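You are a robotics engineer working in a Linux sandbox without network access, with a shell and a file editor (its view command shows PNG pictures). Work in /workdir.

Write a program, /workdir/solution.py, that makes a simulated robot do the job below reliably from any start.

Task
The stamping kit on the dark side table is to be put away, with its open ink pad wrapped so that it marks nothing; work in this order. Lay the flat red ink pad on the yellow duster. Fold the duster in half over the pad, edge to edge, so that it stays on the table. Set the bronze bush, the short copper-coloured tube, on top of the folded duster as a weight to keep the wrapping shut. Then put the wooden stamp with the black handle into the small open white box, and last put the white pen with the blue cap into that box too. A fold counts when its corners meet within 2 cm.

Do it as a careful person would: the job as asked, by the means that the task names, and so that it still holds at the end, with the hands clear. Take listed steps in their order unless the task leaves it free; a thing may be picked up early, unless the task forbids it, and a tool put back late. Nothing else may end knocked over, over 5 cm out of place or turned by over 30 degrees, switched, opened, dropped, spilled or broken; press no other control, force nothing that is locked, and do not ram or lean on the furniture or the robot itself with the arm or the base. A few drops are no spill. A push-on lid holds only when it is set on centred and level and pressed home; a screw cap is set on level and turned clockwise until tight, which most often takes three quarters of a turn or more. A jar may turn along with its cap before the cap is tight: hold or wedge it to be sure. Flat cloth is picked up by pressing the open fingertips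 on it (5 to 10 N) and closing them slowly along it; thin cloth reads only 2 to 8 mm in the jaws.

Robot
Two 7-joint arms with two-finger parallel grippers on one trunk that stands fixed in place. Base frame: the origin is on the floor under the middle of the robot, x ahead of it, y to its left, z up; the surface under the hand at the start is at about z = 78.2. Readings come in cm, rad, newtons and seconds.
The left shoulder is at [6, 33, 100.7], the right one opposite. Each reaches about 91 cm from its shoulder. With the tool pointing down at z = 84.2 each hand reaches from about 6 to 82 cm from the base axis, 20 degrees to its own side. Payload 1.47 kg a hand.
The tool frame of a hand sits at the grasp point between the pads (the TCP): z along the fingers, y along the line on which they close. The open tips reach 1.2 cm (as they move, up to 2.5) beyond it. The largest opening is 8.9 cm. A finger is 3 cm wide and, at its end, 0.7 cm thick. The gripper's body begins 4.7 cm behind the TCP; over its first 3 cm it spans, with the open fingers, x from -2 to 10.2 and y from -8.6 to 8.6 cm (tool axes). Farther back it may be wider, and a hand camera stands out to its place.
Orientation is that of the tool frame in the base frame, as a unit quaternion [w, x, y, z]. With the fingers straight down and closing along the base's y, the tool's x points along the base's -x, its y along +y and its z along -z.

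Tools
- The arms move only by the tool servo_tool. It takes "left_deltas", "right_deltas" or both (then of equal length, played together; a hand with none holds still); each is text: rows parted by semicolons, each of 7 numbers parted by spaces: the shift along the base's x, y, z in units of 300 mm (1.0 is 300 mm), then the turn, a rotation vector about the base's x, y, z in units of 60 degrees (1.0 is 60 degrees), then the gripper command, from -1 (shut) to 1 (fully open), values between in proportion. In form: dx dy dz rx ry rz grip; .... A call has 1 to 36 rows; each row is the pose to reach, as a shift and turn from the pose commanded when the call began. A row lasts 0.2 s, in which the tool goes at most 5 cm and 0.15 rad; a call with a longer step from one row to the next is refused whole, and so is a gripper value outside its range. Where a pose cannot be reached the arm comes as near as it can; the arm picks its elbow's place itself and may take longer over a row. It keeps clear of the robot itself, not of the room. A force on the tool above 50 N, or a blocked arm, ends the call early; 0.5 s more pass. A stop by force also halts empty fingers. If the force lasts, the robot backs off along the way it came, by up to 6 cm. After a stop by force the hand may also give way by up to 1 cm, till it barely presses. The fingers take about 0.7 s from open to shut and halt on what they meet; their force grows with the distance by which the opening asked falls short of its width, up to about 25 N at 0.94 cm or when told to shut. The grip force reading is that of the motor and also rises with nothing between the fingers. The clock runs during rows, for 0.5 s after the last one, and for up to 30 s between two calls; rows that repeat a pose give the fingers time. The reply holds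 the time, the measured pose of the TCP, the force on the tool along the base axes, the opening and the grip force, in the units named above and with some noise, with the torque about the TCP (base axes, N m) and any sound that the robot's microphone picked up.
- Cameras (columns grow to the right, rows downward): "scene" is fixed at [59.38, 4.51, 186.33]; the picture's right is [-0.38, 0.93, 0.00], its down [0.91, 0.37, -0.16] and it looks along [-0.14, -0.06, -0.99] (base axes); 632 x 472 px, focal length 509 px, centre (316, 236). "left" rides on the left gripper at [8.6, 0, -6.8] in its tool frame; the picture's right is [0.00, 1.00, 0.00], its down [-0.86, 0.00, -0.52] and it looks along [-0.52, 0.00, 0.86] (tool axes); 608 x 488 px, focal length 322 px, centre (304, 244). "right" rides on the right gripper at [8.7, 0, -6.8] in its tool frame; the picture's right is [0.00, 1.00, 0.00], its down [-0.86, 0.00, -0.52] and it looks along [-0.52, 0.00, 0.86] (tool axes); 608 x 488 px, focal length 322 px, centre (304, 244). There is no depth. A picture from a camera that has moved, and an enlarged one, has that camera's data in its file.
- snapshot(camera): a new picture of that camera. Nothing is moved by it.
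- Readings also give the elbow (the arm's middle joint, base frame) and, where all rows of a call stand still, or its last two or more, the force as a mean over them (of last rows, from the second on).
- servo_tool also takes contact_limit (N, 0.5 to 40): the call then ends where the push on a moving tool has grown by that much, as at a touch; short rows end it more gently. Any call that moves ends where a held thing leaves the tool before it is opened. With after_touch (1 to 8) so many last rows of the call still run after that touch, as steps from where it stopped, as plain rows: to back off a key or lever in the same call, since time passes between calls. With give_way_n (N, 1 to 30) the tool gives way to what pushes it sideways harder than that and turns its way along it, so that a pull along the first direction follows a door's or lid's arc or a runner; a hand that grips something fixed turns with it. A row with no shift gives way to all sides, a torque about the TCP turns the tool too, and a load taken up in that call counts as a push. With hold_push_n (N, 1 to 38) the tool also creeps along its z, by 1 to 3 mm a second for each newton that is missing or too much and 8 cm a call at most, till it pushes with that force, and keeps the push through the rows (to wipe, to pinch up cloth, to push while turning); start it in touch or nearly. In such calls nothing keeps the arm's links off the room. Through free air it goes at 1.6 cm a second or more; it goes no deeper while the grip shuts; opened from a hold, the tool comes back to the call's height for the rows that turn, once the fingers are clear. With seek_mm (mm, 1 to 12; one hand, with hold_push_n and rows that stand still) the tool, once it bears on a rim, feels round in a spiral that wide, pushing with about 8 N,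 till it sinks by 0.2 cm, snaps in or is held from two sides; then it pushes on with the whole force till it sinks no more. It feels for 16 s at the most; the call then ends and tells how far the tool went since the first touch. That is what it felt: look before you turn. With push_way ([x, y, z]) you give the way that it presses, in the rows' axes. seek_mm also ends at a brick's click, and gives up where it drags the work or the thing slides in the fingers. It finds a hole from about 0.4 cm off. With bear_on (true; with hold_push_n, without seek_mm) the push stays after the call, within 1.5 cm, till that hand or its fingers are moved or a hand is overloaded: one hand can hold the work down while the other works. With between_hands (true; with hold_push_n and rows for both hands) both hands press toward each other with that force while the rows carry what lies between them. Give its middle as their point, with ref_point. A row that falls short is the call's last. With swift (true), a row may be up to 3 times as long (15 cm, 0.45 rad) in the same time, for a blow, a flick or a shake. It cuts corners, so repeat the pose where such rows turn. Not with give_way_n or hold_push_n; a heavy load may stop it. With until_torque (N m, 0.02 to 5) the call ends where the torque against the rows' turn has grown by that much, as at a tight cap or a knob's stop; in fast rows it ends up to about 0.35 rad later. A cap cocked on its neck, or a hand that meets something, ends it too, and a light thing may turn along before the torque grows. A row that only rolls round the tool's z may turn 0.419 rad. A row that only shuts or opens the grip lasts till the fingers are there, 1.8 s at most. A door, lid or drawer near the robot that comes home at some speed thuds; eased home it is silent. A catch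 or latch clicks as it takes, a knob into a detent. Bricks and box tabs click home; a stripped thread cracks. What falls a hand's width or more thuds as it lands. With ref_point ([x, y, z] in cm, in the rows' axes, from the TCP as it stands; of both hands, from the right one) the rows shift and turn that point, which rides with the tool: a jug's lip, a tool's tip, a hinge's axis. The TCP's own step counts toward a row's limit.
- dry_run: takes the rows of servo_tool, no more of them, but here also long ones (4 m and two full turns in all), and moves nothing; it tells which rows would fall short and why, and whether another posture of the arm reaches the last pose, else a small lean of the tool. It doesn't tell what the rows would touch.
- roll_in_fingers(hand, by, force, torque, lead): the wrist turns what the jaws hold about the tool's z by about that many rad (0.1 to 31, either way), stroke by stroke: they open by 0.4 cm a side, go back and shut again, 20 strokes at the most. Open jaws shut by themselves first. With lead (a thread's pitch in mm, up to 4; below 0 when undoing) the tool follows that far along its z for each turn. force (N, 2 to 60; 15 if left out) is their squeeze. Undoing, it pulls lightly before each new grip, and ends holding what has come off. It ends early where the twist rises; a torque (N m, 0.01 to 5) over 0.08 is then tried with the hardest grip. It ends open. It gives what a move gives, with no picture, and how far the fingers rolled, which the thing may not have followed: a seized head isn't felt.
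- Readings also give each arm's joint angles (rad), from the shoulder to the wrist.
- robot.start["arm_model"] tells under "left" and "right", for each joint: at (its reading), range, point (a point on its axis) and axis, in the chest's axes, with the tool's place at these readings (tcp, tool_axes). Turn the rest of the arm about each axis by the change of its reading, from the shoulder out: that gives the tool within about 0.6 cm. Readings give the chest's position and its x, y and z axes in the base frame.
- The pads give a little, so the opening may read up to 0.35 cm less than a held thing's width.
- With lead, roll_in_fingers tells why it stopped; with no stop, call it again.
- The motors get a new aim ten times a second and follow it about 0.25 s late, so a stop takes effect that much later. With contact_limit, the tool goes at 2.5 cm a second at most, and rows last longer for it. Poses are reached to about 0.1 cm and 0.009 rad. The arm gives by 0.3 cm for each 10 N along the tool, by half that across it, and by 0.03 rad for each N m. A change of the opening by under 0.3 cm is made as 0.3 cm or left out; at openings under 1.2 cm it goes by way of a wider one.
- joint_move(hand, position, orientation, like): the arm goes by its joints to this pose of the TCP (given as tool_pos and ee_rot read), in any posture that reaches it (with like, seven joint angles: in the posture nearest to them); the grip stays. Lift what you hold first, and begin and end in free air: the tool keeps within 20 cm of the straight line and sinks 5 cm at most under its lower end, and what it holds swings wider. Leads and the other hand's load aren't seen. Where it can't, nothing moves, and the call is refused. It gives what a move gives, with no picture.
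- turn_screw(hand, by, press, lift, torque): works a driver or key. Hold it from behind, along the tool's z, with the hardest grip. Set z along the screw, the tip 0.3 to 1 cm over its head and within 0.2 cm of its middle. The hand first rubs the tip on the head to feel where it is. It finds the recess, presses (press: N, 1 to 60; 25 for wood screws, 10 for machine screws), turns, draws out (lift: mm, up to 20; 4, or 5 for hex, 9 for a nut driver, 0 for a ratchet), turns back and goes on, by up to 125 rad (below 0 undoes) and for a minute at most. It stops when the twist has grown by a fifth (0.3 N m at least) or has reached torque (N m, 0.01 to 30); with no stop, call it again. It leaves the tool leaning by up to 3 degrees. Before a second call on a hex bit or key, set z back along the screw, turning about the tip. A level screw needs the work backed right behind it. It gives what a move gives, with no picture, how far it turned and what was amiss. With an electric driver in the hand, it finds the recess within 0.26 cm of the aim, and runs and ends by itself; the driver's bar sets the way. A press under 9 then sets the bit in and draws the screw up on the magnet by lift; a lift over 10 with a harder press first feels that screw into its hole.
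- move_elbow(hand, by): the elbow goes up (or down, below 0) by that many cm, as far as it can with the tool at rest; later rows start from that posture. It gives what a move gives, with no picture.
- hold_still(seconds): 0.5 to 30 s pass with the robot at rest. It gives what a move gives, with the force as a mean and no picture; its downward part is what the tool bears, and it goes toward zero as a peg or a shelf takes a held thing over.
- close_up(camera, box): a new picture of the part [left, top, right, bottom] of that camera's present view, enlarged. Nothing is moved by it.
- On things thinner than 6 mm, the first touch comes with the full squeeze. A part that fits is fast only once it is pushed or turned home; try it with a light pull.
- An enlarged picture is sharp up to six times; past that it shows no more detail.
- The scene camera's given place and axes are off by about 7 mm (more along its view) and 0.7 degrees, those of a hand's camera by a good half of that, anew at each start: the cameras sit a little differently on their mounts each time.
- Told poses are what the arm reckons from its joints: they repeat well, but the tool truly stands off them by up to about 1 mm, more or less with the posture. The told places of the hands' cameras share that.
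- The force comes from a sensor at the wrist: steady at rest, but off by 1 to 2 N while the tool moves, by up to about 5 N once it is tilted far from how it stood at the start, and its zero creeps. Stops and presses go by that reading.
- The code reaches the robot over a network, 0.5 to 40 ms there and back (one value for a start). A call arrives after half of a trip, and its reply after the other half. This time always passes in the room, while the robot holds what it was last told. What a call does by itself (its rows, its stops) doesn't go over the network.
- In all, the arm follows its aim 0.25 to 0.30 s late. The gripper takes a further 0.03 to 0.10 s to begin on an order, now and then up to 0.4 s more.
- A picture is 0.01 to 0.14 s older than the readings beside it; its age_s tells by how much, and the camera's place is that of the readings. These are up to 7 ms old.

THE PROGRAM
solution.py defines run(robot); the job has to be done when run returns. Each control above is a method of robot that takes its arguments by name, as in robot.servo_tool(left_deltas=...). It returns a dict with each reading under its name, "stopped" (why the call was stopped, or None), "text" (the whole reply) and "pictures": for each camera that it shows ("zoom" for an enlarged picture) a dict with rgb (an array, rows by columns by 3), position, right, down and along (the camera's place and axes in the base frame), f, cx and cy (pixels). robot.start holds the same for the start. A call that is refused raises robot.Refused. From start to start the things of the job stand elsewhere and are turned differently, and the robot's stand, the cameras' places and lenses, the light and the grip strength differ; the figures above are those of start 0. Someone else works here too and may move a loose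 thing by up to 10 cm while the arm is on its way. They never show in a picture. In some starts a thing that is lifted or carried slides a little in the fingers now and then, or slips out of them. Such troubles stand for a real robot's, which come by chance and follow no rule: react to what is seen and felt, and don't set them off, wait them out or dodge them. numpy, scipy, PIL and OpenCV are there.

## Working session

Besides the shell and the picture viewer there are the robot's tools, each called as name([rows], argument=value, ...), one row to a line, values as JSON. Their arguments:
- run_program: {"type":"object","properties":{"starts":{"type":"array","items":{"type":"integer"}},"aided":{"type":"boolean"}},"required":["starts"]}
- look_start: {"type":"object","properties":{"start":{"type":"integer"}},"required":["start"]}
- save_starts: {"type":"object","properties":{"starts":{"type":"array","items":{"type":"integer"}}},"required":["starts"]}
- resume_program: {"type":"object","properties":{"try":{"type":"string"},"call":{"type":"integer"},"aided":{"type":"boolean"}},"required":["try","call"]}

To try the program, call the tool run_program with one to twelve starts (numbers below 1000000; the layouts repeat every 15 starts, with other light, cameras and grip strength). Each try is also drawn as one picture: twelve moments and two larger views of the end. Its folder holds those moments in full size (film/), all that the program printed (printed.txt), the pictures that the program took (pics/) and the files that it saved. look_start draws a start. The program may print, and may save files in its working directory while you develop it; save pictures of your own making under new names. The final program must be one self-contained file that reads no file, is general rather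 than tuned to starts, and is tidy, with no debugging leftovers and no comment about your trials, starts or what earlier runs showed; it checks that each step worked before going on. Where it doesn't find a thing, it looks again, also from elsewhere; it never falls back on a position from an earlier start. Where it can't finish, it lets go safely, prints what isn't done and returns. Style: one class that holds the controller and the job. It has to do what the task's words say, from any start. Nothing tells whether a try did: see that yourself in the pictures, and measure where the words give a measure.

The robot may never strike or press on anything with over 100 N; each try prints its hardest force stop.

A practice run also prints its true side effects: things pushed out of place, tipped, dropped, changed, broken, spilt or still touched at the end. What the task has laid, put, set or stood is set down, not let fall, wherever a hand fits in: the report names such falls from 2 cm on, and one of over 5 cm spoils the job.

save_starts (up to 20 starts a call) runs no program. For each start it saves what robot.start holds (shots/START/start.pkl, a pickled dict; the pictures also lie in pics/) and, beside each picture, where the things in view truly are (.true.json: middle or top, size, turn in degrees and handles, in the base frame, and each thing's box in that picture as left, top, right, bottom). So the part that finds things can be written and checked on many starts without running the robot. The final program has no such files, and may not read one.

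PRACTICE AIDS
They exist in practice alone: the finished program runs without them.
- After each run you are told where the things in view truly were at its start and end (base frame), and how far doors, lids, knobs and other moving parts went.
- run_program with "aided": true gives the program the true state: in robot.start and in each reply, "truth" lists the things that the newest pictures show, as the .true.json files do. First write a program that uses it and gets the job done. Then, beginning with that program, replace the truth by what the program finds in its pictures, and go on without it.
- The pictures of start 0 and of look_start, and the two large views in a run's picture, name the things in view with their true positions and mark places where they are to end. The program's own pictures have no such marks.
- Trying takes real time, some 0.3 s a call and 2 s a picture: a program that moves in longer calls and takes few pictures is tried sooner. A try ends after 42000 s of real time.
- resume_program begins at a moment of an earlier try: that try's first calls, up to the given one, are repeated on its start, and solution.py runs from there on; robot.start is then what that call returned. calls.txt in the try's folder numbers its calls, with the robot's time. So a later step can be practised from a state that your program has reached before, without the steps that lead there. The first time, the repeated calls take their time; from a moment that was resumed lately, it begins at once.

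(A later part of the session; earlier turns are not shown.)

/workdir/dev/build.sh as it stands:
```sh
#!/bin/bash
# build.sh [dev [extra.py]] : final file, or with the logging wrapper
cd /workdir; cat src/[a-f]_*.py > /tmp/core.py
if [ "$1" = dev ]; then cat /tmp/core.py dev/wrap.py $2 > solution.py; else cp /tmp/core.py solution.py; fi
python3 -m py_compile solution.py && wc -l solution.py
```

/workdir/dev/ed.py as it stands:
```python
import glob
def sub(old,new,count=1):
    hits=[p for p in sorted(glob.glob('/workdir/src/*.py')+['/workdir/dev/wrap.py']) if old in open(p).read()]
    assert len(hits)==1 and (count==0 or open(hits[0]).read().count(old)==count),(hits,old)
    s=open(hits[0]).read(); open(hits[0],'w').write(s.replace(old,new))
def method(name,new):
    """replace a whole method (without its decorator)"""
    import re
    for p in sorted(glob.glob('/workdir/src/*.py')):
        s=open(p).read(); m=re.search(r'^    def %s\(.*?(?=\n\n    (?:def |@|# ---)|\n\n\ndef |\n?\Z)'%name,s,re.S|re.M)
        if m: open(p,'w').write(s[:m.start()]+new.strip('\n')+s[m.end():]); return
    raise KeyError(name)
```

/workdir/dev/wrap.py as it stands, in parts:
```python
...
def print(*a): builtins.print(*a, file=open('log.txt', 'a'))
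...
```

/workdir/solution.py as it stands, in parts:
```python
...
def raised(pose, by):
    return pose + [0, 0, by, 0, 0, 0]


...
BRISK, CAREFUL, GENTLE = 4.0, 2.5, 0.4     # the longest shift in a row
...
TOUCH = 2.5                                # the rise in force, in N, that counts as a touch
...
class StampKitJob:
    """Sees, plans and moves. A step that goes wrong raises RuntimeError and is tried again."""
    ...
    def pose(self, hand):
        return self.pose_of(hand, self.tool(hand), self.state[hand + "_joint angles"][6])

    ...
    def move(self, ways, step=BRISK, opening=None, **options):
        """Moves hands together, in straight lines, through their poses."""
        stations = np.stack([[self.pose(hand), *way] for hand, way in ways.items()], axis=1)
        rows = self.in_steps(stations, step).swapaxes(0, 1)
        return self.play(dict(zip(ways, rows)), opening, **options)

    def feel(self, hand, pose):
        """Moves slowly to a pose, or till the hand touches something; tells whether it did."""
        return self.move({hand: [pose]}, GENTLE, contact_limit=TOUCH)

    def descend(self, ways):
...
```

run_program(starts=[498160,966881,630973,172995,576452,649954,679912,522130,32398,866678,305193,57879])

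```text
start 498160: the program ran to its end; ended at 438 s after 170 calls; force stops 2, the hardest at 50 N; side effects: none; picture: runs/041_start498160/film.png
truly, at the start (base frame, cm): red ink pad middle [51.7, 25.5, 79.6], turned -101.0 degrees; yellow duster middle [71.7, -4.8, 79.0], its own corners [[84.1, 5.3, 79.0], [62.4, 7.7, 79.1], [59.8, -14.2, 79.0], [81.5, -16.6, 79.1]], 100% lying open; side table top top [68.9, -4.3, 79.0], turned 175.0 degrees; bronze bush middle [58.0, -23.7, 80.4], turned -162.0 degrees; paid stamp middle [48.1, -35.4, 82.8], turned 169.0 degrees; small white box middle [79.8, -34.2, 82.4], turned -2.0 degrees; ballpoint pen middle [52.4, -5.1, 79.4], turned -117.0 degrees; picking list middle [82.0, 19.6, 79.0], its own corners [[71.4, 26.8, 79.0], [71.7, 12.0, 79.0], [92.7, 12.4, 79.0], [92.4, 27.2, 79.0]], 100% lying open
truly, at the end (base frame, cm): red ink pad middle [52.0, -2.3, 79.7], turned 83.0 degrees; yellow duster middle [51.1, -2.3, 79.5], its own corners [[48.1, 9.2, 80.0], [48.0, 9.4, 79.0], [45.4, -12.4, 79.0], [45.6, -12.1, 80.0]], 49% lying open; side table top top [68.9, -4.3, 79.0], turned 175.0 degrees; bronze bush middle [51.7, -2.3, 81.9], turned 71.0 degrees; paid stamp middle [81.7, -28.8, 83.2], turned 176.0 degrees; small white box middle [79.8, -34.2, 82.4], turned -2.0 degrees; ballpoint pen middle [78.7, -34.1, 79.8], turned -74.0 degrees
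truly, parts that move: microwave door turns from 0 (shut) to 100 (open) degrees: 0 at the start, 0 to 0 on the way, 0 at the end
Trying to move the pen aside: stopped in row 7 (left hand): the force on the tool passed its limit at 50 N (the readings are from after the stop); the commanded pose is now the measured one
Trying to see what is to be done: stopped in row 6 (left hand): the force on the tool passed its limit at 50 N (the readings are from after the stop); the commanded pose is now the measured one
The job is done.

start 966881: the program ran to its end; ended at 326 s after 137 calls; force stops 0; side effects: none; picture: runs/041_start966881/film.png
truly, at the start (base frame, cm): red ink pad middle [35.4, 23.7, 77.7], turned 27.0 degrees; yellow duster middle [56.7, -6.0, 77.1], its own corners [[68.1, 5.2, 77.1], [46.3, 5.5, 77.1], [45.8, -16.5, 77.1], [67.6, -16.8, 77.1]], 100% lying open; side table top top [53.9, -5.8, 77.0], turned -180.0 degrees; bronze bush middle [42.1, -15.1, 78.5], turned 171.0 degrees; paid stamp middle [38.4, -31.8, 80.9], turned -92.0 degrees; small white box middle [66.1, -32.0, 80.5], turned 82.0 degrees; ballpoint pen middle [36.7, 1.7, 77.5], turned -22.0 degrees
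truly, at the end (base frame, cm): red ink pad middle [51.7, -5.6, 77.8], turned -91.0 degrees; yellow duster middle [50.9, -5.9, 77.6], its own corners [[46.8, 5.2, 78.0], [46.8, 5.5, 77.1], [46.2, -16.4, 77.1], [46.4, -16.1, 78.0]], 50% lying open; side table top top [53.9, -5.8, 77.0], turned -180.0 degrees; bronze bush middle [51.5, -6.1, 80.0], turned 15.0 degrees; paid stamp middle [61.0, -33.2, 81.3], turned -96.0 degrees; small white box middle [66.1, -32.0, 80.5], turned 82.0 degrees; ballpoint pen middle [66.1, -31.5, 77.9], turned -37.0 degrees
truly, parts that move: microwave door turns from 0 (shut) to 100 (open) degrees: 0 at the start, 0 to 0 on the way, 0 at the end
The job is done.

start 630973: the program ran to its end; ended at 366 s after 146 calls; force stops 0; side effects: none; picture: runs/041_start630973/film.png
truly, at the start (base frame, cm): red ink pad middle [36.0, 23.8, 78.1], turned -164.0 degrees; yellow duster middle [56.0, -3.6, 77.5], its own corners [[66.3, 8.6, 77.5], [44.5, 6.9, 77.6], [46.2, -15.1, 77.5], [67.9, -13.4, 77.6]], 100% lying open; side table top top [53.2, -3.7, 77.5], turned -174.0 degrees; bronze bush middle [54.8, -32.8, 78.9], turned 44.0 degrees; paid stamp middle [37.4, -15.8, 81.3], turned -81.0 degrees; small white box middle [69.5, -28.1, 80.9], turned 131.0 degrees; ballpoint pen middle [32.5, -0.2, 77.9], turned -91.0 degrees; picking list middle [61.6, 22.3, 77.5], its own corners [[49.8, 27.4, 77.5], [52.9, 12.9, 77.5], [73.4, 17.2, 77.5], [70.4, 31.7, 77.5]], 100% lying open
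truly, at the end (base frame, cm): red ink pad middle [49.3, -0.8, 78.2], turned 94.0 degrees; yellow duster middle [48.5, -1.2, 78.0], its own corners [[43.0, 9.4, 78.4], [43.2, 9.7, 77.6], [44.8, -12.1, 77.5], [45.1, -12.0, 78.4]], 49% lying open; side table top top [53.2, -3.7, 77.5], turned -174.0 degrees; bronze bush middle [49.2, -0.9, 80.4], turned -161.0 degrees; paid stamp middle [64.0, -30.4, 81.7], turned 134.0 degrees; small white box middle [69.5, -28.1, 80.9], turned 131.0 degrees; ballpoint pen middle [69.9, -28.4, 78.3], turned 69.0 degrees
truly, parts that move: microwave door turns from 0 (shut) to 100 (open) degrees: 0 at the start, 0 to 0 on the way, 0 at the end
Trying to lay the pad on the duster: the pad is no longer where it was
The job is done.

start 172995: the program ran to its end; ended at 263 s after 117 calls; force stops 0; side effects: none; picture: runs/041_start172995/film.png
truly, at the start (base frame, cm): red ink pad middle [41.1, 20.6, 79.6], turned -96.0 degrees; yellow duster middle [50.9, -5.2, 79.0], its own corners [[62.2, 6.0, 79.0], [40.4, 6.3, 79.0], [40.1, -15.7, 79.0], [61.9, -16.0, 79.0]], 100% lying open; side table top top [48.1, -5.0, 78.9], turned -179.0 degrees; bronze bush middle [29.1, -38.4, 80.4], turned -84.0 degrees; paid stamp middle [38.9, -37.4, 82.8], turned 82.0 degrees; small white box middle [53.4, -29.1, 82.4], turned 66.0 degrees; ballpoint pen middle [36.9, -8.8, 79.4], turned -99.0 degrees; picking list middle [58.8, 20.1, 79.0], its own corners [[47.5, 26.3, 79.0], [49.3, 11.6, 78.9], [70.1, 14.0, 78.9], [68.4, 28.7, 79.0]], 100% lying open
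truly, at the end (base frame, cm): red ink pad middle [45.9, -4.8, 79.7], turned 89.0 degrees; yellow duster middle [45.0, -5.1, 79.5], its own corners [[40.5, 6.0, 79.9], [40.8, 6.3, 79.0], [40.3, -15.7, 79.0], [40.5, -15.5, 80.0]], 50% lying open; side table top top [48.1, -5.0, 78.9], turned -179.0 degrees; bronze bush middle [45.9, -4.8, 81.9], turned -144.0 degrees; paid stamp middle [48.1, -28.8, 83.2], turned 69.0 degrees; small white box middle [53.4, -29.1, 82.4], turned 66.0 degrees; ballpoint pen middle [53.9, -28.2, 79.8], turned -52.0 degrees; office light switch middle [68.4, 48.3, 116.5], turned to 50.0 degrees (shut 0.0, open 50.0)
truly, parts that move: office light switch turns from 0 (shut) to 50 (open) degrees: 50 at the start, 50 to 50 on the way, 50 at the end; microwave door turns from 0 (shut) to 100 (open) degrees: 0 at the start, 0 to 0 on the way, 0 at the end
The job is done.

start 576452: the program ran to its end; ended at 336 s after 134 calls; force stops 0; side effects: none; picture: runs/041_start576452/film.png
truly, at the start (base frame, cm): red ink pad middle [39.0, 12.7, 79.0], turned -99.0 degrees; yellow duster middle [54.1, -12.8, 78.4], its own corners [[66.6, -2.9, 78.4], [44.9, -0.2, 78.4], [42.1, -22.0, 78.4], [63.8, -24.7, 78.4]], 100% lying open; side table top top [51.3, -12.3, 78.3], turned 174.0 degrees; bronze bush middle [31.7, -28.4, 79.8], turned 166.0 degrees; paid stamp middle [43.3, -41.9, 82.2], turned -74.0 degrees; small white box middle [63.0, -39.7, 81.8], turned 100.0 degrees; ballpoint pen middle [31.3, -2.9, 78.8], turned 72.0 degrees; picking list middle [64.7, 11.5, 78.4], its own corners [[54.2, 18.8, 78.4], [54.3, 4.0, 78.3], [75.3, 4.2, 78.3], [75.2, 19.0, 78.4]], 100% lying open
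truly, at the end (base frame, cm): red ink pad middle [47.9, -10.4, 79.1], turned 83.0 degrees; yellow duster middle [47.0, -10.4, 78.9], its own corners [[44.0, 1.2, 79.4], [43.9, 1.4, 78.4], [41.2, -20.4, 78.4], [41.4, -20.1, 79.3]], 49% lying open; side table top top [51.3, -12.3, 78.3], turned 174.0 degrees; bronze bush middle [47.7, -10.4, 81.3], turned 99.0 degrees; paid stamp middle [58.8, -37.3, 82.6], turned -167.0 degrees; small white box middle [63.0, -39.7, 81.8], turned 100.0 degrees; ballpoint pen middle [63.1, -39.5, 79.2], turned -141.0 degrees
truly, parts that move: microwave door turns from 0 (shut) to 100 (open) degrees: 0 at the start, 0 to 0 on the way, 0 at the end
The job is done.

start 649954: the program ran to its end; ended at 343 s after 131 calls; force stops 0; side effects: none; picture: runs/041_start649954/film.png
truly, at the start (base frame, cm): red ink pad middle [36.2, 31.9, 79.1], turned 24.0 degrees; yellow duster middle [60.3, 5.3, 78.5], its own corners [[70.5, 17.6, 78.5], [48.8, 15.7, 78.5], [50.6, -6.2, 78.5], [72.3, -4.3, 78.5]], 100% lying open; side table top top [57.5, 5.3, 78.4], turned -174.0 degrees; bronze bush middle [54.0, -28.6, 79.9], turned 27.0 degrees; paid stamp middle [61.7, -24.0, 82.3], turned 63.0 degrees; small white box middle [73.7, -11.9, 81.9], turned 88.0 degrees; ballpoint pen middle [44.8, 24.4, 78.9], turned 11.0 degrees; picking list middle [65.7, 31.3, 78.4], its own corners [[53.8, 36.3, 78.5], [57.0, 21.8, 78.4], [77.5, 26.3, 78.4], [74.3, 40.8, 78.4]], 100% lying open
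truly, at the end (base frame, cm): red ink pad middle [50.7, 7.8, 79.2], turned 94.0 degrees; yellow duster middle [50.0, 7.4, 78.9], its own corners [[44.8, 18.1, 79.4], [44.6, 18.3, 78.5], [46.3, -3.5, 78.5], [46.7, -3.2, 79.4]], 49% lying open; side table top top [57.5, 5.3, 78.4], turned -174.0 degrees; bronze bush middle [50.7, 7.7, 81.4], turned -60.0 degrees; paid stamp middle [69.7, -15.3, 82.7], turned -1.0 degrees; small white box middle [73.8, -11.9, 81.9], turned 88.0 degrees; ballpoint pen middle [73.9, -12.1, 79.3], turned 150.0 degrees
truly, parts that move: microwave door turns from 0 (shut) to 100 (open) degrees: 0 at the start, 0 to 0 on the way, 0 at the end
The job is done.

start 679912: the program ran to its end; ended at 366 s after 164 calls; force stops 0; side effects: none; picture: runs/041_start679912/film.png
truly, at the start (base frame, cm): red ink pad middle [38.3, 18.9, 77.7], turned -34.0 degrees; yellow duster middle [60.8, 2.0, 77.1], its own corners [[71.5, 13.8, 77.1], [49.7, 12.8, 77.1], [50.5, -9.2, 77.1], [72.3, -8.2, 77.1]], 100% lying open; side table top top [58.0, 2.0, 77.0], turned -176.0 degrees; bronze bush middle [42.2, -17.7, 78.5], turned 47.0 degrees; paid stamp middle [49.3, -32.1, 80.9], turned -170.0 degrees; small white box middle [72.0, -22.8, 80.5], turned 35.0 degrees; ballpoint pen middle [38.6, -8.2, 77.5], turned 27.0 degrees; picking list middle [67.2, 27.7, 77.0], its own corners [[55.6, 33.1, 77.1], [58.2, 18.6, 77.0], [78.9, 22.2, 77.0], [76.3, 36.8, 77.0]], 100% lying open
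truly, at the end (base frame, cm): red ink pad middle [54.1, 2.1, 77.8], turned 93.0 degrees; yellow duster middle [53.5, 1.7, 77.6], its own corners [[48.7, 12.6, 78.0], [48.7, 12.8, 77.1], [49.5, -9.1, 77.1], [49.4, -8.8, 78.0]], 49% lying open; side table top top [58.0, 2.0, 77.0], turned -176.0 degrees; bronze bush middle [54.0, 2.1, 80.0], turned 108.0 degrees; paid stamp middle [70.4, -17.2, 81.3], turned 33.0 degrees; small white box middle [72.0, -22.8, 80.5], turned 35.0 degrees; ballpoint pen middle [71.6, -23.2, 77.9], turned 154.0 degrees
truly, parts that move: microwave door turns from 0 (shut) to 100 (open) degrees: 0 at the start, 0 to 0 on the way, 0 at the end
Trying to put the stamp into the box: stopped in row 5 (right hand): the held thing left the tool; the commanded pose is now the measured one
Trying to put the stamp into the box: stopped in row 9 (right hand): the held thing left the tool; the commanded pose is now the measured one
The job is done.

start 522130: the program ran to its end; ended at 366 s after 147 calls; force stops 0; side effects: none; picture: runs/041_start522130/film.png
truly, at the start (base frame, cm): red ink pad middle [51.7, 25.5, 79.0], turned -101.0 degrees; yellow duster middle [71.7, -4.8, 78.4], its own corners [[84.1, 5.3, 78.4], [62.4, 7.7, 78.4], [59.8, -14.2, 78.4], [81.5, -16.6, 78.4]], 100% lying open; side table top top [68.9, -4.3, 78.3], turned 175.0 degrees; bronze bush middle [58.0, -23.7, 79.8], turned -162.0 degrees; paid stamp middle [48.1, -35.4, 82.2], turned 169.0 degrees; small white box middle [79.8, -34.2, 81.8], turned -2.0 degrees; ballpoint pen middle [52.4, -5.1, 78.8], turned -117.0 degrees
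truly, at the end (base frame, cm): red ink pad middle [54.0, 2.2, 79.1], turned 83.0 degrees; yellow duster middle [53.1, 2.0, 78.8], its own corners [[49.9, 13.6, 79.4], [49.9, 13.7, 78.4], [47.3, -8.0, 78.4], [47.6, -7.8, 79.4]], 50% lying open; side table top top [68.9, -4.3, 78.3], turned 175.0 degrees; bronze bush middle [53.7, 1.9, 81.3], turned -49.0 degrees; paid stamp middle [81.9, -28.7, 82.6], turned 176.0 degrees; small white box middle [79.8, -34.2, 81.8], turned -2.0 degrees; ballpoint pen middle [80.3, -34.1, 79.2], turned 123.0 degrees
truly, parts that move: microwave door turns from 0 (shut) to 100 (open) degrees: 0 at the start, 0 to 0 on the way, 0 at the end
The job is done.

start 32398: the program ran to its end; ended at 317 s after 121 calls; force stops 0; side effects: none; picture: runs/041_start32398/film.png
truly, at the start (base frame, cm): red ink pad middle [36.0, 23.8, 78.6], turned -164.0 degrees; yellow duster middle [56.0, -3.6, 78.0], its own corners [[66.3, 8.6, 78.0], [44.5, 6.9, 78.0], [46.2, -15.1, 78.0], [67.9, -13.4, 78.0]], 100% lying open; side table top top [53.2, -3.7, 77.9], turned -174.0 degrees; bronze bush middle [54.8, -32.8, 79.4], turned 44.0 degrees; paid stamp middle [37.4, -15.8, 81.8], turned -81.0 degrees; small white box middle [69.5, -28.0, 81.4], turned 131.0 degrees; ballpoint pen middle [32.5, -0.2, 78.4], turned -91.0 degrees; picking list middle [61.6, 22.3, 78.0], its own corners [[49.8, 27.4, 78.0], [52.9, 12.9, 77.9], [73.4, 17.2, 77.9], [70.4, 31.7, 78.0]], 100% lying open
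truly, at the end (base frame, cm): red ink pad middle [51.2, -3.7, 78.7], turned 94.0 degrees; yellow duster middle [50.4, -4.1, 78.5], its own corners [[45.1, 6.6, 78.9], [45.2, 6.9, 78.0], [46.7, -15.0, 78.0], [46.8, -14.8, 78.9]], 50% lying open; side table top top [53.2, -3.7, 77.9], turned -174.0 degrees; bronze bush middle [51.1, -4.0, 80.9], turned -160.0 degrees; paid stamp middle [64.5, -30.1, 82.2], turned -46.0 degrees; small white box middle [69.5, -28.1, 81.4], turned 131.0 degrees; ballpoint pen middle [70.3, -28.9, 78.8], turned 61.0 degrees
truly, parts that move: microwave door turns from 0 (shut) to 100 (open) degrees: 0 at the start, 0 to 0 on the way, 0 at the end
The job is done.

start 866678: the program ran to its end; ended at 321 s after 124 calls; force stops 0; side effects: none; picture: runs/041_start866678/film.png
truly, at the start (base frame, cm): red ink pad middle [31.2, 19.6, 78.8], turned 176.0 degrees; yellow duster middle [54.8, -6.2, 78.2], its own corners [[66.3, 4.8, 78.3], [44.5, 5.5, 78.3], [43.7, -16.5, 78.3], [65.5, -17.2, 78.3]], 100% lying open; side table top top [52.0, -5.9, 78.2], turned 180.0 degrees; bronze bush middle [38.7, -0.4, 79.7], turned 86.0 degrees; paid stamp middle [52.5, -22.7, 82.1], turned -2.0 degrees; small white box middle [51.3, -38.5, 81.7], turned -49.0 degrees; ballpoint pen middle [46.2, 15.3, 78.6], turned 123.0 degrees; picking list middle [63.2, 19.0, 78.2], its own corners [[52.0, 25.3, 78.2], [53.4, 10.6, 78.2], [74.3, 12.6, 78.2], [72.9, 27.4, 78.2]], 100% lying open
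truly, at the end (base frame, cm): red ink pad middle [50.0, -5.5, 78.9], turned 87.0 degrees; yellow duster middle [49.1, -6.0, 78.7], its own corners [[45.0, 5.2, 79.2], [45.0, 5.5, 78.3], [44.1, -16.4, 78.3], [44.5, -15.7, 79.3]], 50% lying open; side table top top [52.0, -5.9, 78.2], turned 180.0 degrees; bronze bush middle [49.6, -5.9, 81.1], turned 172.0 degrees; paid stamp middle [53.9, -33.8, 82.5], turned 134.0 degrees; small white box middle [51.3, -38.5, 81.7], turned -49.0 degrees; ballpoint pen middle [52.0, -39.3, 79.0], turned 23.0 degrees
truly, parts that move: microwave door turns from 0 (shut) to 100 (open) degrees: 0 at the start, 0 to 0 on the way, 0 at the end
The job is done.

start 305193: the program ran to its end; ended at 310 s after 130 calls; force stops 0; side effects: none; picture: runs/041_start305193/film.png
truly, at the start (base frame, cm): red ink pad middle [36.8, 25.0, 78.1], turned -169.0 degrees; yellow duster middle [61.5, -5.1, 77.5], its own corners [[71.7, 7.1, 77.5], [50.0, 5.4, 77.6], [51.6, -16.6, 77.5], [73.3, -14.8, 77.6]], 100% lying open; side table top top [58.7, -5.2, 77.5], turned -174.0 degrees; bronze bush middle [47.2, -29.6, 79.0], turned -77.0 degrees; paid stamp middle [40.7, -17.3, 81.4], turned -124.0 degrees; small white box middle [67.4, -26.5, 81.0], turned 59.0 degrees; ballpoint pen middle [36.8, 4.3, 77.9], turned -169.0 degrees; picking list middle [67.0, 20.8, 77.5], its own corners [[55.2, 25.9, 77.5], [58.3, 11.4, 77.5], [78.8, 15.8, 77.5], [75.7, 30.2, 77.5]], 100% lying open; office light switch middle [74.0, 49.7, 115.0], turned to 50.0 degrees (shut 0.0, open 50.0)
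truly, at the end (base frame, cm): red ink pad middle [54.9, -3.8, 78.2], turned 95.0 degrees; yellow duster middle [54.0, -4.3, 78.0], its own corners [[48.4, 6.4, 78.4], [48.9, 6.7, 77.6], [50.3, -15.2, 77.5], [50.3, -15.0, 78.4]], 49% lying open; side table top top [58.7, -5.2, 77.5], turned -174.0 degrees; bronze bush middle [54.6, -4.2, 80.4], turned -41.0 degrees; paid stamp middle [63.9, -22.3, 81.8], turned 56.0 degrees; small white box middle [67.4, -26.5, 81.0], turned 59.0 degrees; ballpoint pen middle [67.1, -27.2, 78.3], turned -3.0 degrees
truly, parts that move: office light switch turns from 0 (shut) to 50 (open) degrees: 50 at the start, 50 to 50 on the way, 50 at the end; microwave door turns from 0 (shut) to 100 (open) degrees: 0 at the start, 0 to 0 on the way, 0 at the end
The job is done.

start 57879: the program ran to its end; ended at 307 s after 129 calls; force stops 0; side effects: none; picture: runs/041_start57879/film.png
truly, at the start (base frame, cm): red ink pad middle [28.4, 19.7, 79.6], turned -86.0 degrees; yellow duster middle [52.4, -3.8, 79.1], its own corners [[62.9, 8.2, 79.1], [41.2, 7.0, 79.1], [42.3, -15.0, 79.1], [64.1, -13.8, 79.1]], 100% lying open; side table top top [49.6, -3.8, 79.0], turned -175.0 degrees; bronze bush middle [36.7, -16.7, 80.5], turned 164.0 degrees; paid stamp middle [33.1, -37.7, 82.9], turned -35.0 degrees; small white box middle [52.6, -27.1, 82.5], turned 70.0 degrees; ballpoint pen middle [28.9, 3.4, 79.4], turned 35.0 degrees; picking list middle [58.6, 22.0, 79.0], its own corners [[46.9, 27.3, 79.0], [49.6, 12.8, 79.0], [70.2, 16.7, 79.0], [67.5, 31.2, 79.0]], 100% lying open
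truly, at the end (base frame, cm): red ink pad middle [47.5, -3.7, 79.7], turned 93.0 degrees; yellow duster middle [46.6, -4.1, 79.5], its own corners [[41.4, 6.7, 80.0], [41.6, 6.9, 79.1], [42.6, -15.0, 79.1], [42.9, -14.7, 80.1]], 50% lying open; side table top top [49.6, -3.8, 79.0], turned -175.0 degrees; bronze bush middle [47.0, -4.0, 82.0], turned 139.0 degrees; paid stamp middle [47.1, -27.1, 83.3], turned -110.0 degrees; small white box middle [52.6, -27.1, 82.5], turned 70.0 degrees; ballpoint pen middle [53.1, -26.4, 79.8], turned 132.0 degrees
truly, parts that move: microwave door turns from 0 (shut) to 100 (open) degrees: 0 at the start, 0 to 0 on the way, 0 at the end
Trying to put the pen into the box: the pen is no longer where it was
The job is done.
```

```bash
cd /workdir && cp -r src src_041; sed -n 10,50p runs/041_start498160/calls.txt | cut -c1-160; ls runs/041_start498160/pics/*.png | sed 's/.*\///; s/.png//' | head -20| tr '\n' ' '; ls runs/041_start498160/film; for f in runs/041_start498160/pics/0[23]*.json; do echo $f; cut -c1-170 $f; echo; done
```

```text
10 17.0 s servo_tool
11 22.6 s servo_tool
12 24.1 s servo_tool
13 28.7 s servo_tool
14 29.6 s servo_tool
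15 29.6 s close_up
16 52.3 s servo_tool
17 53.3 s servo_tool
18 53.3 s snapshot
19 57.0 s servo_tool
20 60.0 s servo_tool
21 60.0 s snapshot
22 61.9 s servo_tool
23 61.9 s close_up
24 66.9 s servo_tool
25 68.1 s servo_tool
26 68.1 s close_up
27 71.7 s servo_tool
28 72.8 s servo_tool
29 74.8 s servo_tool
30 78.8 s servo_tool
31 79.9 s servo_tool
32 81.7 s servo_tool
33 82.8 s servo_tool
34 84.6 s servo_tool
35 90.3 s servo_tool
36 91.3 s servo_tool
37 91.3 s close_up
38 99.5 s servo_tool
39 100.4 s servo_tool
40 100.5 s snapshot
41 104.1 s servo_tool
42 106.9 s servo_tool
43 106.9 s snapshot
44 108.8 s servo_tool
45 108.9 s close_up
46 113.7 s servo_tool
47 114.9 s servo_tool
48 114.9 s close_up
49 118.3 s servo_tool
50 119.5 s servo_tool
000_left 000_right 000_scene 002_left 003_right 006_left 007_right 010_scene 020_zoom 024_left 028_left 030_zoom 034_zoom 049_zoom 053_left 057_left 059_zoom 063_zoom 073_zoom 087_zoom 00_0s.png
01_11s.png
02_52s.png
03_73s.png
04_90s.png
05_122s.png
06_144s.png
07_185s.png
08_227s.png
09_269s.png
10_364s.png
11_438s.png
runs/041_start498160/pics/020_zoom.json
{"position": [63.36, -5.64, 191.65], "right": [0.2858, 0.9583, 0.0], "down": [0.9529, -0.2841, -0.106], "along": [-0.1015, 0.0303, -0.9944], "f": 710.7, "cx": 303.7, "cy"

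runs/041_start498160/pics/024_left.json
{"position": [57.03, 3.79, 98.81], "right": [0.8886, -0.4587, 0.0041], "down": [-0.394, -0.7587, 0.5188], "along": [-0.2348, -0.4626, -0.8549], "f": 322.5, "cx": 304.0, "

runs/041_start498160/pics/028_left.json
{"position": [57.18, 3.88, 88.31], "right": [0.8882, -0.4593, -0.0053], "down": [-0.3898, -0.7599, 0.5203], "along": [-0.243, -0.46, -0.8541], "f": 322.5, "cx": 304.0, "c

runs/041_start498160/pics/030_zoom.json
{"position": [63.36, -5.64, 191.65], "right": [0.2858, 0.9583, 0.0], "down": [0.9529, -0.2841, -0.106], "along": [-0.1015, 0.0303, -0.9944], "f": 710.7, "cx": 303.7, "cy"

runs/041_start498160/pics/034_zoom.json
{"position": [63.36, -5.64, 191.65], "right": [0.2858, 0.9583, 0.0], "down": [0.9529, -0.2841, -0.106], "along": [-0.1015, 0.0303, -0.9944], "f": 710.7, "cx": 303.7, "cy"
```

View /workdir/runs/041_start498160/film.png

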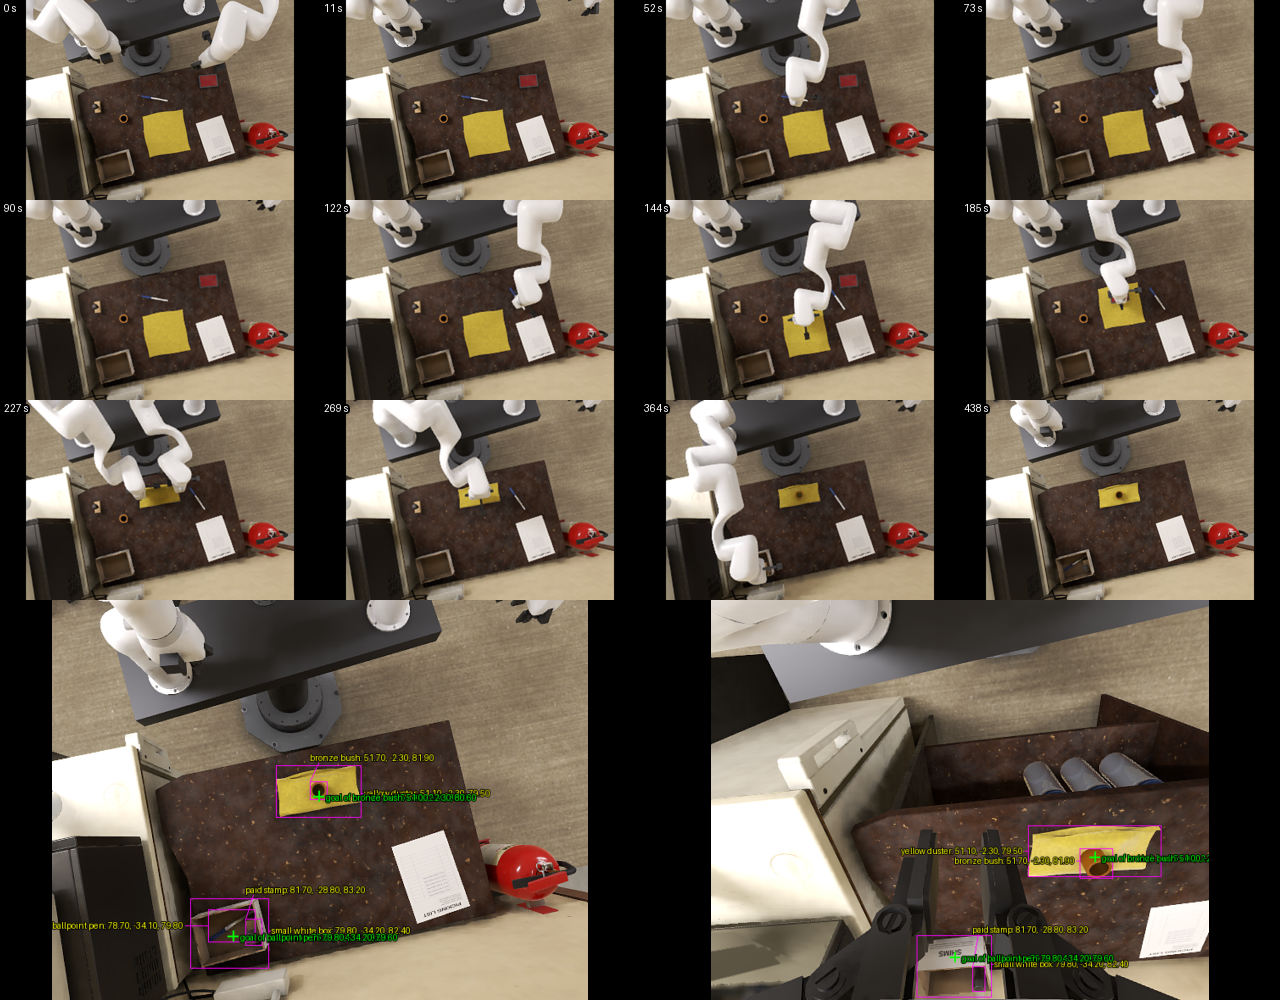

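```bash
cd /workdir && cat > dev/x_force.py <<'E'

def run(robot):
    J = StampKitJob(robot); h = 'left'
    def say(t):
        s = J.state; print(t, s[h+'_tool_pos'], np.round(J.pose(h)[3:], 3), 'F', s[h+'_contact_force'], 'T', s[h+'_ft_torque'], 'w', s[h+'_grip_width'], s[h+'_grasp_force'], (s.get('stopped') or '')[:90])
    say('start'); print(J.state[h+'_joint angles'])
    J.asked_opening[h] = 0
    J.state.update(robot.hold_still(seconds=0.5)); say('still')
    robot.snapshot(camera=h)
    p = J.pose(h)
    for k in range(1, 16):
        try: J.move({h: [raised(p, -0.15 * k)]}, 0.2)
        except RuntimeError: say('stop'); break
        say(k)
        if abs(J.state[h+'_contact_force'][2]) > 8: break
E
cat src/[a-f]_*.py dev/x_force.py > solution.py
```

```text
(no output)
```

resume_program(try="041_start498160", call=28)

```text
start 498160: the program ran to its end; ended at 89 s after 16 calls; force stops 0; side effects: blue pen is still touched; picture: runs/042_start498160/film.png
truly, at the start (base frame, cm): red ink pad middle [51.7, 25.5, 79.6], turned -101.0 degrees; yellow duster middle [71.7, -4.8, 79.0], its own corners [[84.1, 5.3, 79.0], [62.4, 7.7, 79.1], [59.8, -14.2, 79.0], [81.5, -16.6, 79.1]], 100% lying open; side table top top [68.9, -4.3, 79.0], turned 175.0 degrees; bronze bush middle [58.0, -23.7, 80.4], turned -162.0 degrees; paid stamp middle [48.1, -35.4, 82.8], turned 169.0 degrees; small white box middle [79.8, -34.2, 82.4], turned -2.0 degrees; ballpoint pen middle [52.4, -5.1, 79.4], turned -117.0 degrees; picking list middle [82.0, 19.6, 79.0], its own corners [[71.4, 26.8, 79.0], [71.7, 12.0, 79.0], [92.7, 12.4, 79.0], [92.4, 27.2, 79.0]], 100% lying open
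truly, at the end (base frame, cm): red ink pad middle [51.7, 25.5, 79.6], turned -101.0 degrees; yellow duster middle [71.7, -4.8, 79.0], its own corners [[84.1, 5.3, 79.0], [62.4, 7.7, 79.1], [59.8, -14.2, 79.0], [81.5, -16.6, 79.1]], 100% lying open; side table top top [68.9, -4.3, 79.0], turned 175.0 degrees; bronze bush middle [58.0, -23.7, 80.4], turned -162.0 degrees; paid stamp middle [48.1, -35.4, 82.8], turned 169.0 degrees; small white box middle [79.8, -34.2, 82.4], turned -2.0 degrees; ballpoint pen middle [59.0, 16.7, 79.4], turned -162.0 degrees; picking list middle [82.0, 19.6, 79.0], its own corners [[71.4, 26.8, 79.0], [71.7, 12.0, 79.0], [92.7, 12.4, 79.0], [92.4, 27.2, 79.0]], 100% lying open; full water bottle middle [55.9, 20.9, 53.9], turned -89.0 degrees; full water bottle middle [55.1, 8.9, 53.9], turned -95.0 degrees; full water bottle middle [54.1, -2.7, 53.9], turned -112.0 degrees; fire extinguisher middle [89.6, 45.0, 71.9], turned -95.0 degrees
start [60.31, 17.25, 83.57] [ 3.453  0.006 -0.013] F [-0.1, -0.2, 0.1] T [0.03, -0.02, 0.0] w 0.87 19.1 
[0.599, 0.487, -0.363, 1.817, 0.234, 0.867, 0.435]
still [60.31, 17.25, 83.56] [ 3.453  0.006 -0.013] F [-0.2, -0.3, 0.1] T [0.05, -0.02, -0.01] w 0.87 19.0 
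1 [60.3, 17.25, 83.47] [ 3.453  0.006 -0.013] F [0.0, -0.1, -0.1] T [0.01, 0.0, -0.01] w 0.87 18.1 
2 [60.31, 17.26, 83.24] [ 3.453  0.006 -0.013] F [-0.3, -0.3, 0.0] T [0.04, -0.04, 0.0] w 0.87 18.8 
3 [60.31, 17.24, 83.13] [ 3.453  0.006 -0.013] F [-0.2, 0.0, -0.1] T [0.0, -0.03, 0.0] w 0.87 18.9 
4 [60.3, 17.27, 82.93] [ 3.453  0.006 -0.013] F [-0.1, -0.1, 0.0] T [0.02, -0.02, 0.0] w 0.87 18.9 
5 [60.29, 17.14, 82.83] [ 3.453  0.006 -0.013] F [0.0, -0.2, 0.1] T [0.03, -0.01, -0.01] w 0.87 18.8 
6 [60.32, 17.28, 82.62] [ 3.453  0.006 -0.013] F [0.0, 0.0, 0.1] T [0.0, 0.0, 0.0] w 0.87 19.6 
7 [60.35, 17.27, 82.51] [ 3.453  0.006 -0.013] F [-0.1, -0.2, -0.1] T [0.03, -0.02, 0.0] w 0.87 19.2 
8 [60.24, 17.29, 82.41] [ 3.453  0.006 -0.013] F [-0.1, 0.0, -0.1] T [0.0, -0.02, -0.01] w 0.87 19.0 
9 [60.38, 17.26, 82.19] [ 3.453  0.006 -0.013] F [-0.2, 0.0, 0.0] T [0.0, -0.03, 0.0] w 0.87 18.7 
10 [60.24, 17.18, 82.1] [ 3.453  0.006 -0.013] F [-0.3, -0.2, 0.1] T [0.03, -0.05, 0.0] w 0.87 19.0 
11 [60.28, 17.27, 81.86] [ 3.453  0.006 -0.013] F [-0.2, -0.2, 0.2] T [0.03, -0.03, 0.0] w 0.87 18.9 
12 [60.41, 17.24, 81.82] [ 3.453  0.006 -0.013] F [0.1, 0.0, 0.7] T [-0.01, -0.01, 0.0] w 0.84 19.0 
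13 [60.39, 17.25, 81.82] [ 3.453  0.008 -0.015] F [0.2, -0.1, 3.1] T [0.01, 0.01, 0.0] w 0.84 17.9 
14 [60.39, 17.25, 81.82] [ 3.453  0.008 -0.015] F [-0.9, 0.0, 8.8] T [0.04, 0.0, -0.01] w 0.84 18.0
```

resume_program(try="041_start498160", call=29)

```text
start 498160: the program ran to its end; ended at 79 s after 5 calls; force stops 1, the hardest at 50 N; side effects: blue pen is still touched; picture: runs/043_start498160/film.png
truly, at the start (base frame, cm): red ink pad middle [51.7, 25.5, 79.6], turned -101.0 degrees; yellow duster middle [71.7, -4.8, 79.0], its own corners [[84.1, 5.3, 79.0], [62.4, 7.7, 79.1], [59.8, -14.2, 79.0], [81.5, -16.6, 79.1]], 100% lying open; side table top top [68.9, -4.3, 79.0], turned 175.0 degrees; bronze bush middle [58.0, -23.7, 80.4], turned -162.0 degrees; paid stamp middle [48.1, -35.4, 82.8], turned 169.0 degrees; small white box middle [79.8, -34.2, 82.4], turned -2.0 degrees; ballpoint pen middle [52.4, -5.1, 79.4], turned -117.0 degrees; picking list middle [82.0, 19.6, 79.0], its own corners [[71.4, 26.8, 79.0], [71.7, 12.0, 79.0], [92.7, 12.4, 79.0], [92.4, 27.2, 79.0]], 100% lying open
truly, at the end (base frame, cm): red ink pad middle [51.7, 25.5, 79.6], turned -101.0 degrees; yellow duster middle [71.7, -4.8, 79.0], its own corners [[84.1, 5.3, 79.0], [62.4, 7.7, 79.1], [59.8, -14.2, 79.0], [81.5, -16.6, 79.1]], 100% lying open; side table top top [68.9, -4.3, 79.0], turned 175.0 degrees; bronze bush middle [58.0, -23.7, 80.4], turned -162.0 degrees; paid stamp middle [48.1, -35.4, 82.8], turned 169.0 degrees; small white box middle [79.8, -34.2, 82.4], turned -2.0 degrees; ballpoint pen middle [59.0, 16.7, 79.4], turned -162.0 degrees; picking list middle [82.0, 19.6, 79.0], its own corners [[71.4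, 26.8, 79.0], [71.7, 12.0, 79.0], [92.7, 12.4, 79.0], [92.4, 27.2, 79.0]], 100% lying open; full water bottle middle [55.9, 20.9, 53.9], turned -89.0 degrees; full water bottle middle [55.1, 8.9, 53.9], turned -95.0 degrees; full water bottle middle [54.1, -2.7, 53.9], turned -112.0 degrees; fire extinguisher middle [89.6, 45.0, 71.9], turned -95.0 degrees
start [60.33, 17.19, 81.8] [ 3.453e+00  2.000e-03 -2.000e-03] F [0.0, -0.2, 0.4] T [0.02, -0.04, -0.01] w 0.84 18.6 stopped in row 7 (left hand): the force on the tool passed its limit at 50 N (the readings
[0.597, 0.524, -0.354, 1.817, 0.237, 0.841, 0.436]
still [60.31, 17.2, 81.8] [ 3.453e+00  0.000e+00 -2.000e-03] F [0.0, -0.1, 0.2] T [0.02, -0.01, -0.01] w 0.84 18.7 
1 [60.32, 17.19, 81.8] [ 3.453e+00  2.000e-03 -2.000e-03] F [-0.1, -0.1, 2.4] T [0.03, 0.01, 0.0] w 0.84 18.8 
2 [60.38, 17.18, 81.8] [ 3.453e+00  3.000e-03 -4.000e-03] F [-2.2, 0.5, 7.4] T [0.04, 0.05, -0.01] w 0.84 18.3 
3 [60.38, 17.18, 81.8] [ 3.453e+00  3.000e-03 -6.000e-03] F [-2.9, 0.8, 14.7] T [0.01, 0.23, 0.0] w 0.84 18.0
```

```bash
cd /workdir && cat > dev/x_force.py <<'E'

def run(robot):
    J = StampKitJob(robot); h = 'left'
    def say(t):
        s = J.state; print(t, s[h+'_tool_pos'][2], 'F', s[h+'_contact_force'][2], (s.get('stopped') or '')[:110])
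    J.asked_opening[h] = 0
    p = J.pose(h); q = p.copy(); q[2] = 81.37
    for step in (0.4, 0.15, 0.2, 0.2, 0.3, 0.3, 0.4, 0.4, 0.5, 0.5):
        with suppress(RuntimeError): J.move({h: [q]}, step, contact_limit=TOUCH)
        say(step)
        J.move({h: [p]}, 1.0)
E
cat src/[a-f]_*.py dev/x_force.py > solution.py
```

```text
(no output)
```

resume_program(try="041_start498160", call=28)

```text
start 498160: the program ran to its end; ended at 107 s after 20 calls; force stops 0; side effects: blue pen is still touched; picture: runs/044_start498160/film.png
truly, at the start (base frame, cm): red ink pad middle [51.7, 25.5, 79.6], turned -101.0 degrees; yellow duster middle [71.7, -4.8, 79.0], its own corners [[84.1, 5.3, 79.0], [62.4, 7.7, 79.1], [59.8, -14.2, 79.0], [81.5, -16.6, 79.1]], 100% lying open; side table top top [68.9, -4.3, 79.0], turned 175.0 degrees; bronze bush middle [58.0, -23.7, 80.4], turned -162.0 degrees; paid stamp middle [48.1, -35.4, 82.8], turned 169.0 degrees; small white box middle [79.8, -34.2, 82.4], turned -2.0 degrees; ballpoint pen middle [52.4, -5.1, 79.4], turned -117.0 degrees; picking list middle [82.0, 19.6, 79.0], its own corners [[71.4, 26.8, 79.0], [71.7, 12.0, 79.0], [92.7, 12.4, 79.0], [92.4, 27.2, 79.0]], 100% lying open
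truly, at the end (base frame, cm): red ink pad middle [51.7, 25.5, 79.6], turned -101.0 degrees; yellow duster middle [71.7, -4.8, 79.0], its own corners [[84.1, 5.3, 79.0], [62.4, 7.7, 79.1], [59.8, -14.2, 79.0], [81.5, -16.6, 79.1]], 100% lying open; side table top top [68.9, -4.3, 79.0], turned 175.0 degrees; bronze bush middle [58.0, -23.7, 80.4], turned -162.0 degrees; paid stamp middle [48.1, -35.4, 82.8], turned 169.0 degrees; small white box middle [79.8, -34.2, 82.4], turned -2.0 degrees; ballpoint pen middle [58.9, 16.7, 81.1], turned -162.0 degrees; picking list middle [82.0, 19.6, 79.0], its own corners [[71.4, 26.8, 79.0], [71.7, 12.0, 79.0], [92.7, 12.4, 79.0], [92.4, 27.2, 79.0]], 100% lying open; full water bottle middle [55.9, 20.9, 53.9], turned -89.0 degrees; full water bottle middle [55.1, 8.9, 53.9], turned -95.0 degrees; full water bottle middle [54.1, -2.7, 53.9], turned -112.0 degrees; fire extinguisher middle [89.6, 45.0, 71.9], turned -95.0 degrees
0.4 81.81 F 0.4 stopped in row 7 (left hand): the force on the tool changed by as much as was asked; the commanded pose now li
0.15 81.83 F 0.4 stopped in row 15 (left hand): the force on the tool changed by as much as was asked; the commanded pose now l
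0.2 81.83 F 0.5 stopped in row 11 (left hand): the force on the tool changed by as much as was asked; the commanded pose now l
0.2 81.85 F 0.5 stopped in row 11 (left hand): the force on the tool changed by as much as was asked; the commanded pose now l
0.3 81.84 F 0.5 stopped in row 9 (left hand): the force on the tool changed by as much as was asked; the commanded pose now li
0.3 81.86 F 0.6 stopped in row 9 (left hand): the force on the tool changed by as much as was asked; the commanded pose now li
0.4 81.86 F 0.6 stopped in row 7 (left hand): the force on the tool changed by as much as was asked; the commanded pose now li
0.4 81.91 F 0.9 stopped in row 7 (left hand): the force on the tool changed by as much as was asked; the commanded pose now li
0.5 81.9 F 0.8 stopped in row 6 (left hand): the force on the tool changed by as much as was asked; the commanded pose now li
0.5 81.9 F 0.8 stopped in row 6 (left hand): the force on the tool changed by as much as was asked; the commanded pose now li
```

```bash
cd /workdir && cat > dev/x_force.py <<'E'

def run(robot):
    J = StampKitJob(robot); h = 'left'
    J.asked_opening[h] = 0
    p = J.pose(h); q = p.copy(); q[2] = 81.37; q[4:] = 0; R = {}
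    for k in range(14):
        for step in (0.4, 0.2, 0.12):
            with suppress(RuntimeError): J.move({h: [q]}, step, contact_limit=TOUCH)
            s = J.state.get('stopped') or ''
            R.setdefault(step, []).append('P' if 'limit' in s else '.' if s else '-')
            J.move({h: [raised(p, 0.03 * k)]}, 1.0)
    for step, r in R.items(): print(step, ''.join(r))
    for step in (0.12, 0.2, 0.4):
        for limit in (8, 15, 22, 30):
            with suppress(RuntimeError): J.move({h: [raised(q, 0.25)]}, step, contact_limit=limit)
            print(step, limit, bool(J.state.get('stopped')), J.state[h+'_contact_force'][2], end=' | ')
            J.move({h: [p]}, 1.0)
E
cat src/[a-f]_*.py dev/x_force.py > solution.py
```

```text
(no output)
```

resume_program(try="041_start498160", call=28)

```text
start 498160: the program ran to its end; ended at 286 s after 108 calls; force stops 1, the hardest at 50 N; side effects: none; picture: runs/045_start498160/film.png
truly, at the start (base frame, cm): red ink pad middle [51.7, 25.5, 79.6], turned -101.0 degrees; yellow duster middle [71.7, -4.8, 79.0], its own corners [[84.1, 5.3, 79.0], [62.4, 7.7, 79.1], [59.8, -14.2, 79.0], [81.5, -16.6, 79.1]], 100% lying open; side table top top [68.9, -4.3, 79.0], turned 175.0 degrees; bronze bush middle [58.0, -23.7, 80.4], turned -162.0 degrees; paid stamp middle [48.1, -35.4, 82.8], turned 169.0 degrees; small white box middle [79.8, -34.2, 82.4], turned -2.0 degrees; ballpoint pen middle [52.4, -5.1, 79.4], turned -117.0 degrees; picking list middle [82.0, 19.6, 79.0], its own corners [[71.4, 26.8, 79.0], [71.7, 12.0, 79.0], [92.7, 12.4, 79.0], [92.4, 27.2, 79.0]], 100% lying open
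truly, at the end (base frame, cm): red ink pad middle [51.7, 25.5, 79.6], turned -101.0 degrees; yellow duster middle [71.7, -4.8, 79.0], its own corners [[84.1, 5.3, 79.0], [62.4, 7.7, 79.1], [59.8, -14.2, 79.0], [81.5, -16.6, 79.1]], 100% lying open; side table top top [68.9, -4.3, 79.0], turned 175.0 degrees; bronze bush middle [58.0, -23.7, 80.4], turned -162.0 degrees; paid stamp middle [48.1, -35.4, 82.8], turned 169.0 degrees; small white box middle [79.8, -34.2, 82.4], turned -2.0 degrees; ballpoint pen middle [58.7, 16.7, 79.4], turned -162.0 degrees; picking list middle [82.0, 19.6, 79.0], its own corners [[71.4, 26.8, 79.0], [71.7, 12.0, 79.0], [92.7, 12.4, 79.0], [92.4, 27.2, 79.0]], 100% lying open; full water bottle middle [55.9, 20.9, 53.9], turned -89.0 degrees; full water bottle middle [55.1, 8.9, 53.9], turned -95.0 degrees; full water bottle middle [54.1, -2.7, 53.9], turned -112.0 degrees; fire extinguisher middle [89.6, 45.0, 71.9], turned -95.0 degrees
0.4 ......P.......
0.2 ..............
0.12 ..............
0.12 8 True 0.5 | 0.12 15 False 7.6 | 0.12 22 False 7.7 | 0.12 30 False 9.4 | 0.2 8 True 0.3 | 0.2 15 False 8.6 | 0.2 22 False 7.9 | 0.2 30 False 9.8 | 0.4 8 True 1.0 | 0.4 15 False 9.6 | 0.4 22 False 9.6 | 0.4 30 False 9.1 |
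```

```bash
cd /workdir && python3 - <<'E'
import sys; sys.path.insert(0,'dev')
from ed import *
sub('''        """Moves slowly to a pose, or till the hand touches something; tells whether it did."""
        return self.move({hand: [pose]}, GENTLE, contact_limit=TOUCH)
''','''        """Lowers a hand to a pose, creeping at the end; tells whether a touch stopped it."""
        height = self.pose(hand)[2] - pose[2]
        way = [raised(pose, min(by, height)) for by in np.linspace(0.9, 0, 7)]
        return self.move({hand: way}, GENTLE, contact_limit=TOUCH)
''')
import random,glob; random.seed(4242)
L=[15*random.randrange(2000,66000)+l for l in [10,1,2,3,4,5,6,7,8,11,12,14, 0,9,13,10,7,4,2,8,1,5,11,6]]
print(L,[s for s in L if glob.glob(f'runs/*_start{s}')])
E
dev/build.sh; awk 'length>100' solution.py | wc -l; tail -4 solution.py
```

```text
[877825, 962836, 438632, 159513, 57964, 636125, 413646, 402517, 345548, 300446, 211782, 536804, 515265, 53529, 829873, 491215, 184717, 183184, 594062, 780203, 690526, 498350, 147866, 56511] []
1404 solution.py
0


def run(robot):
    StampKitJob(robot).run()
```

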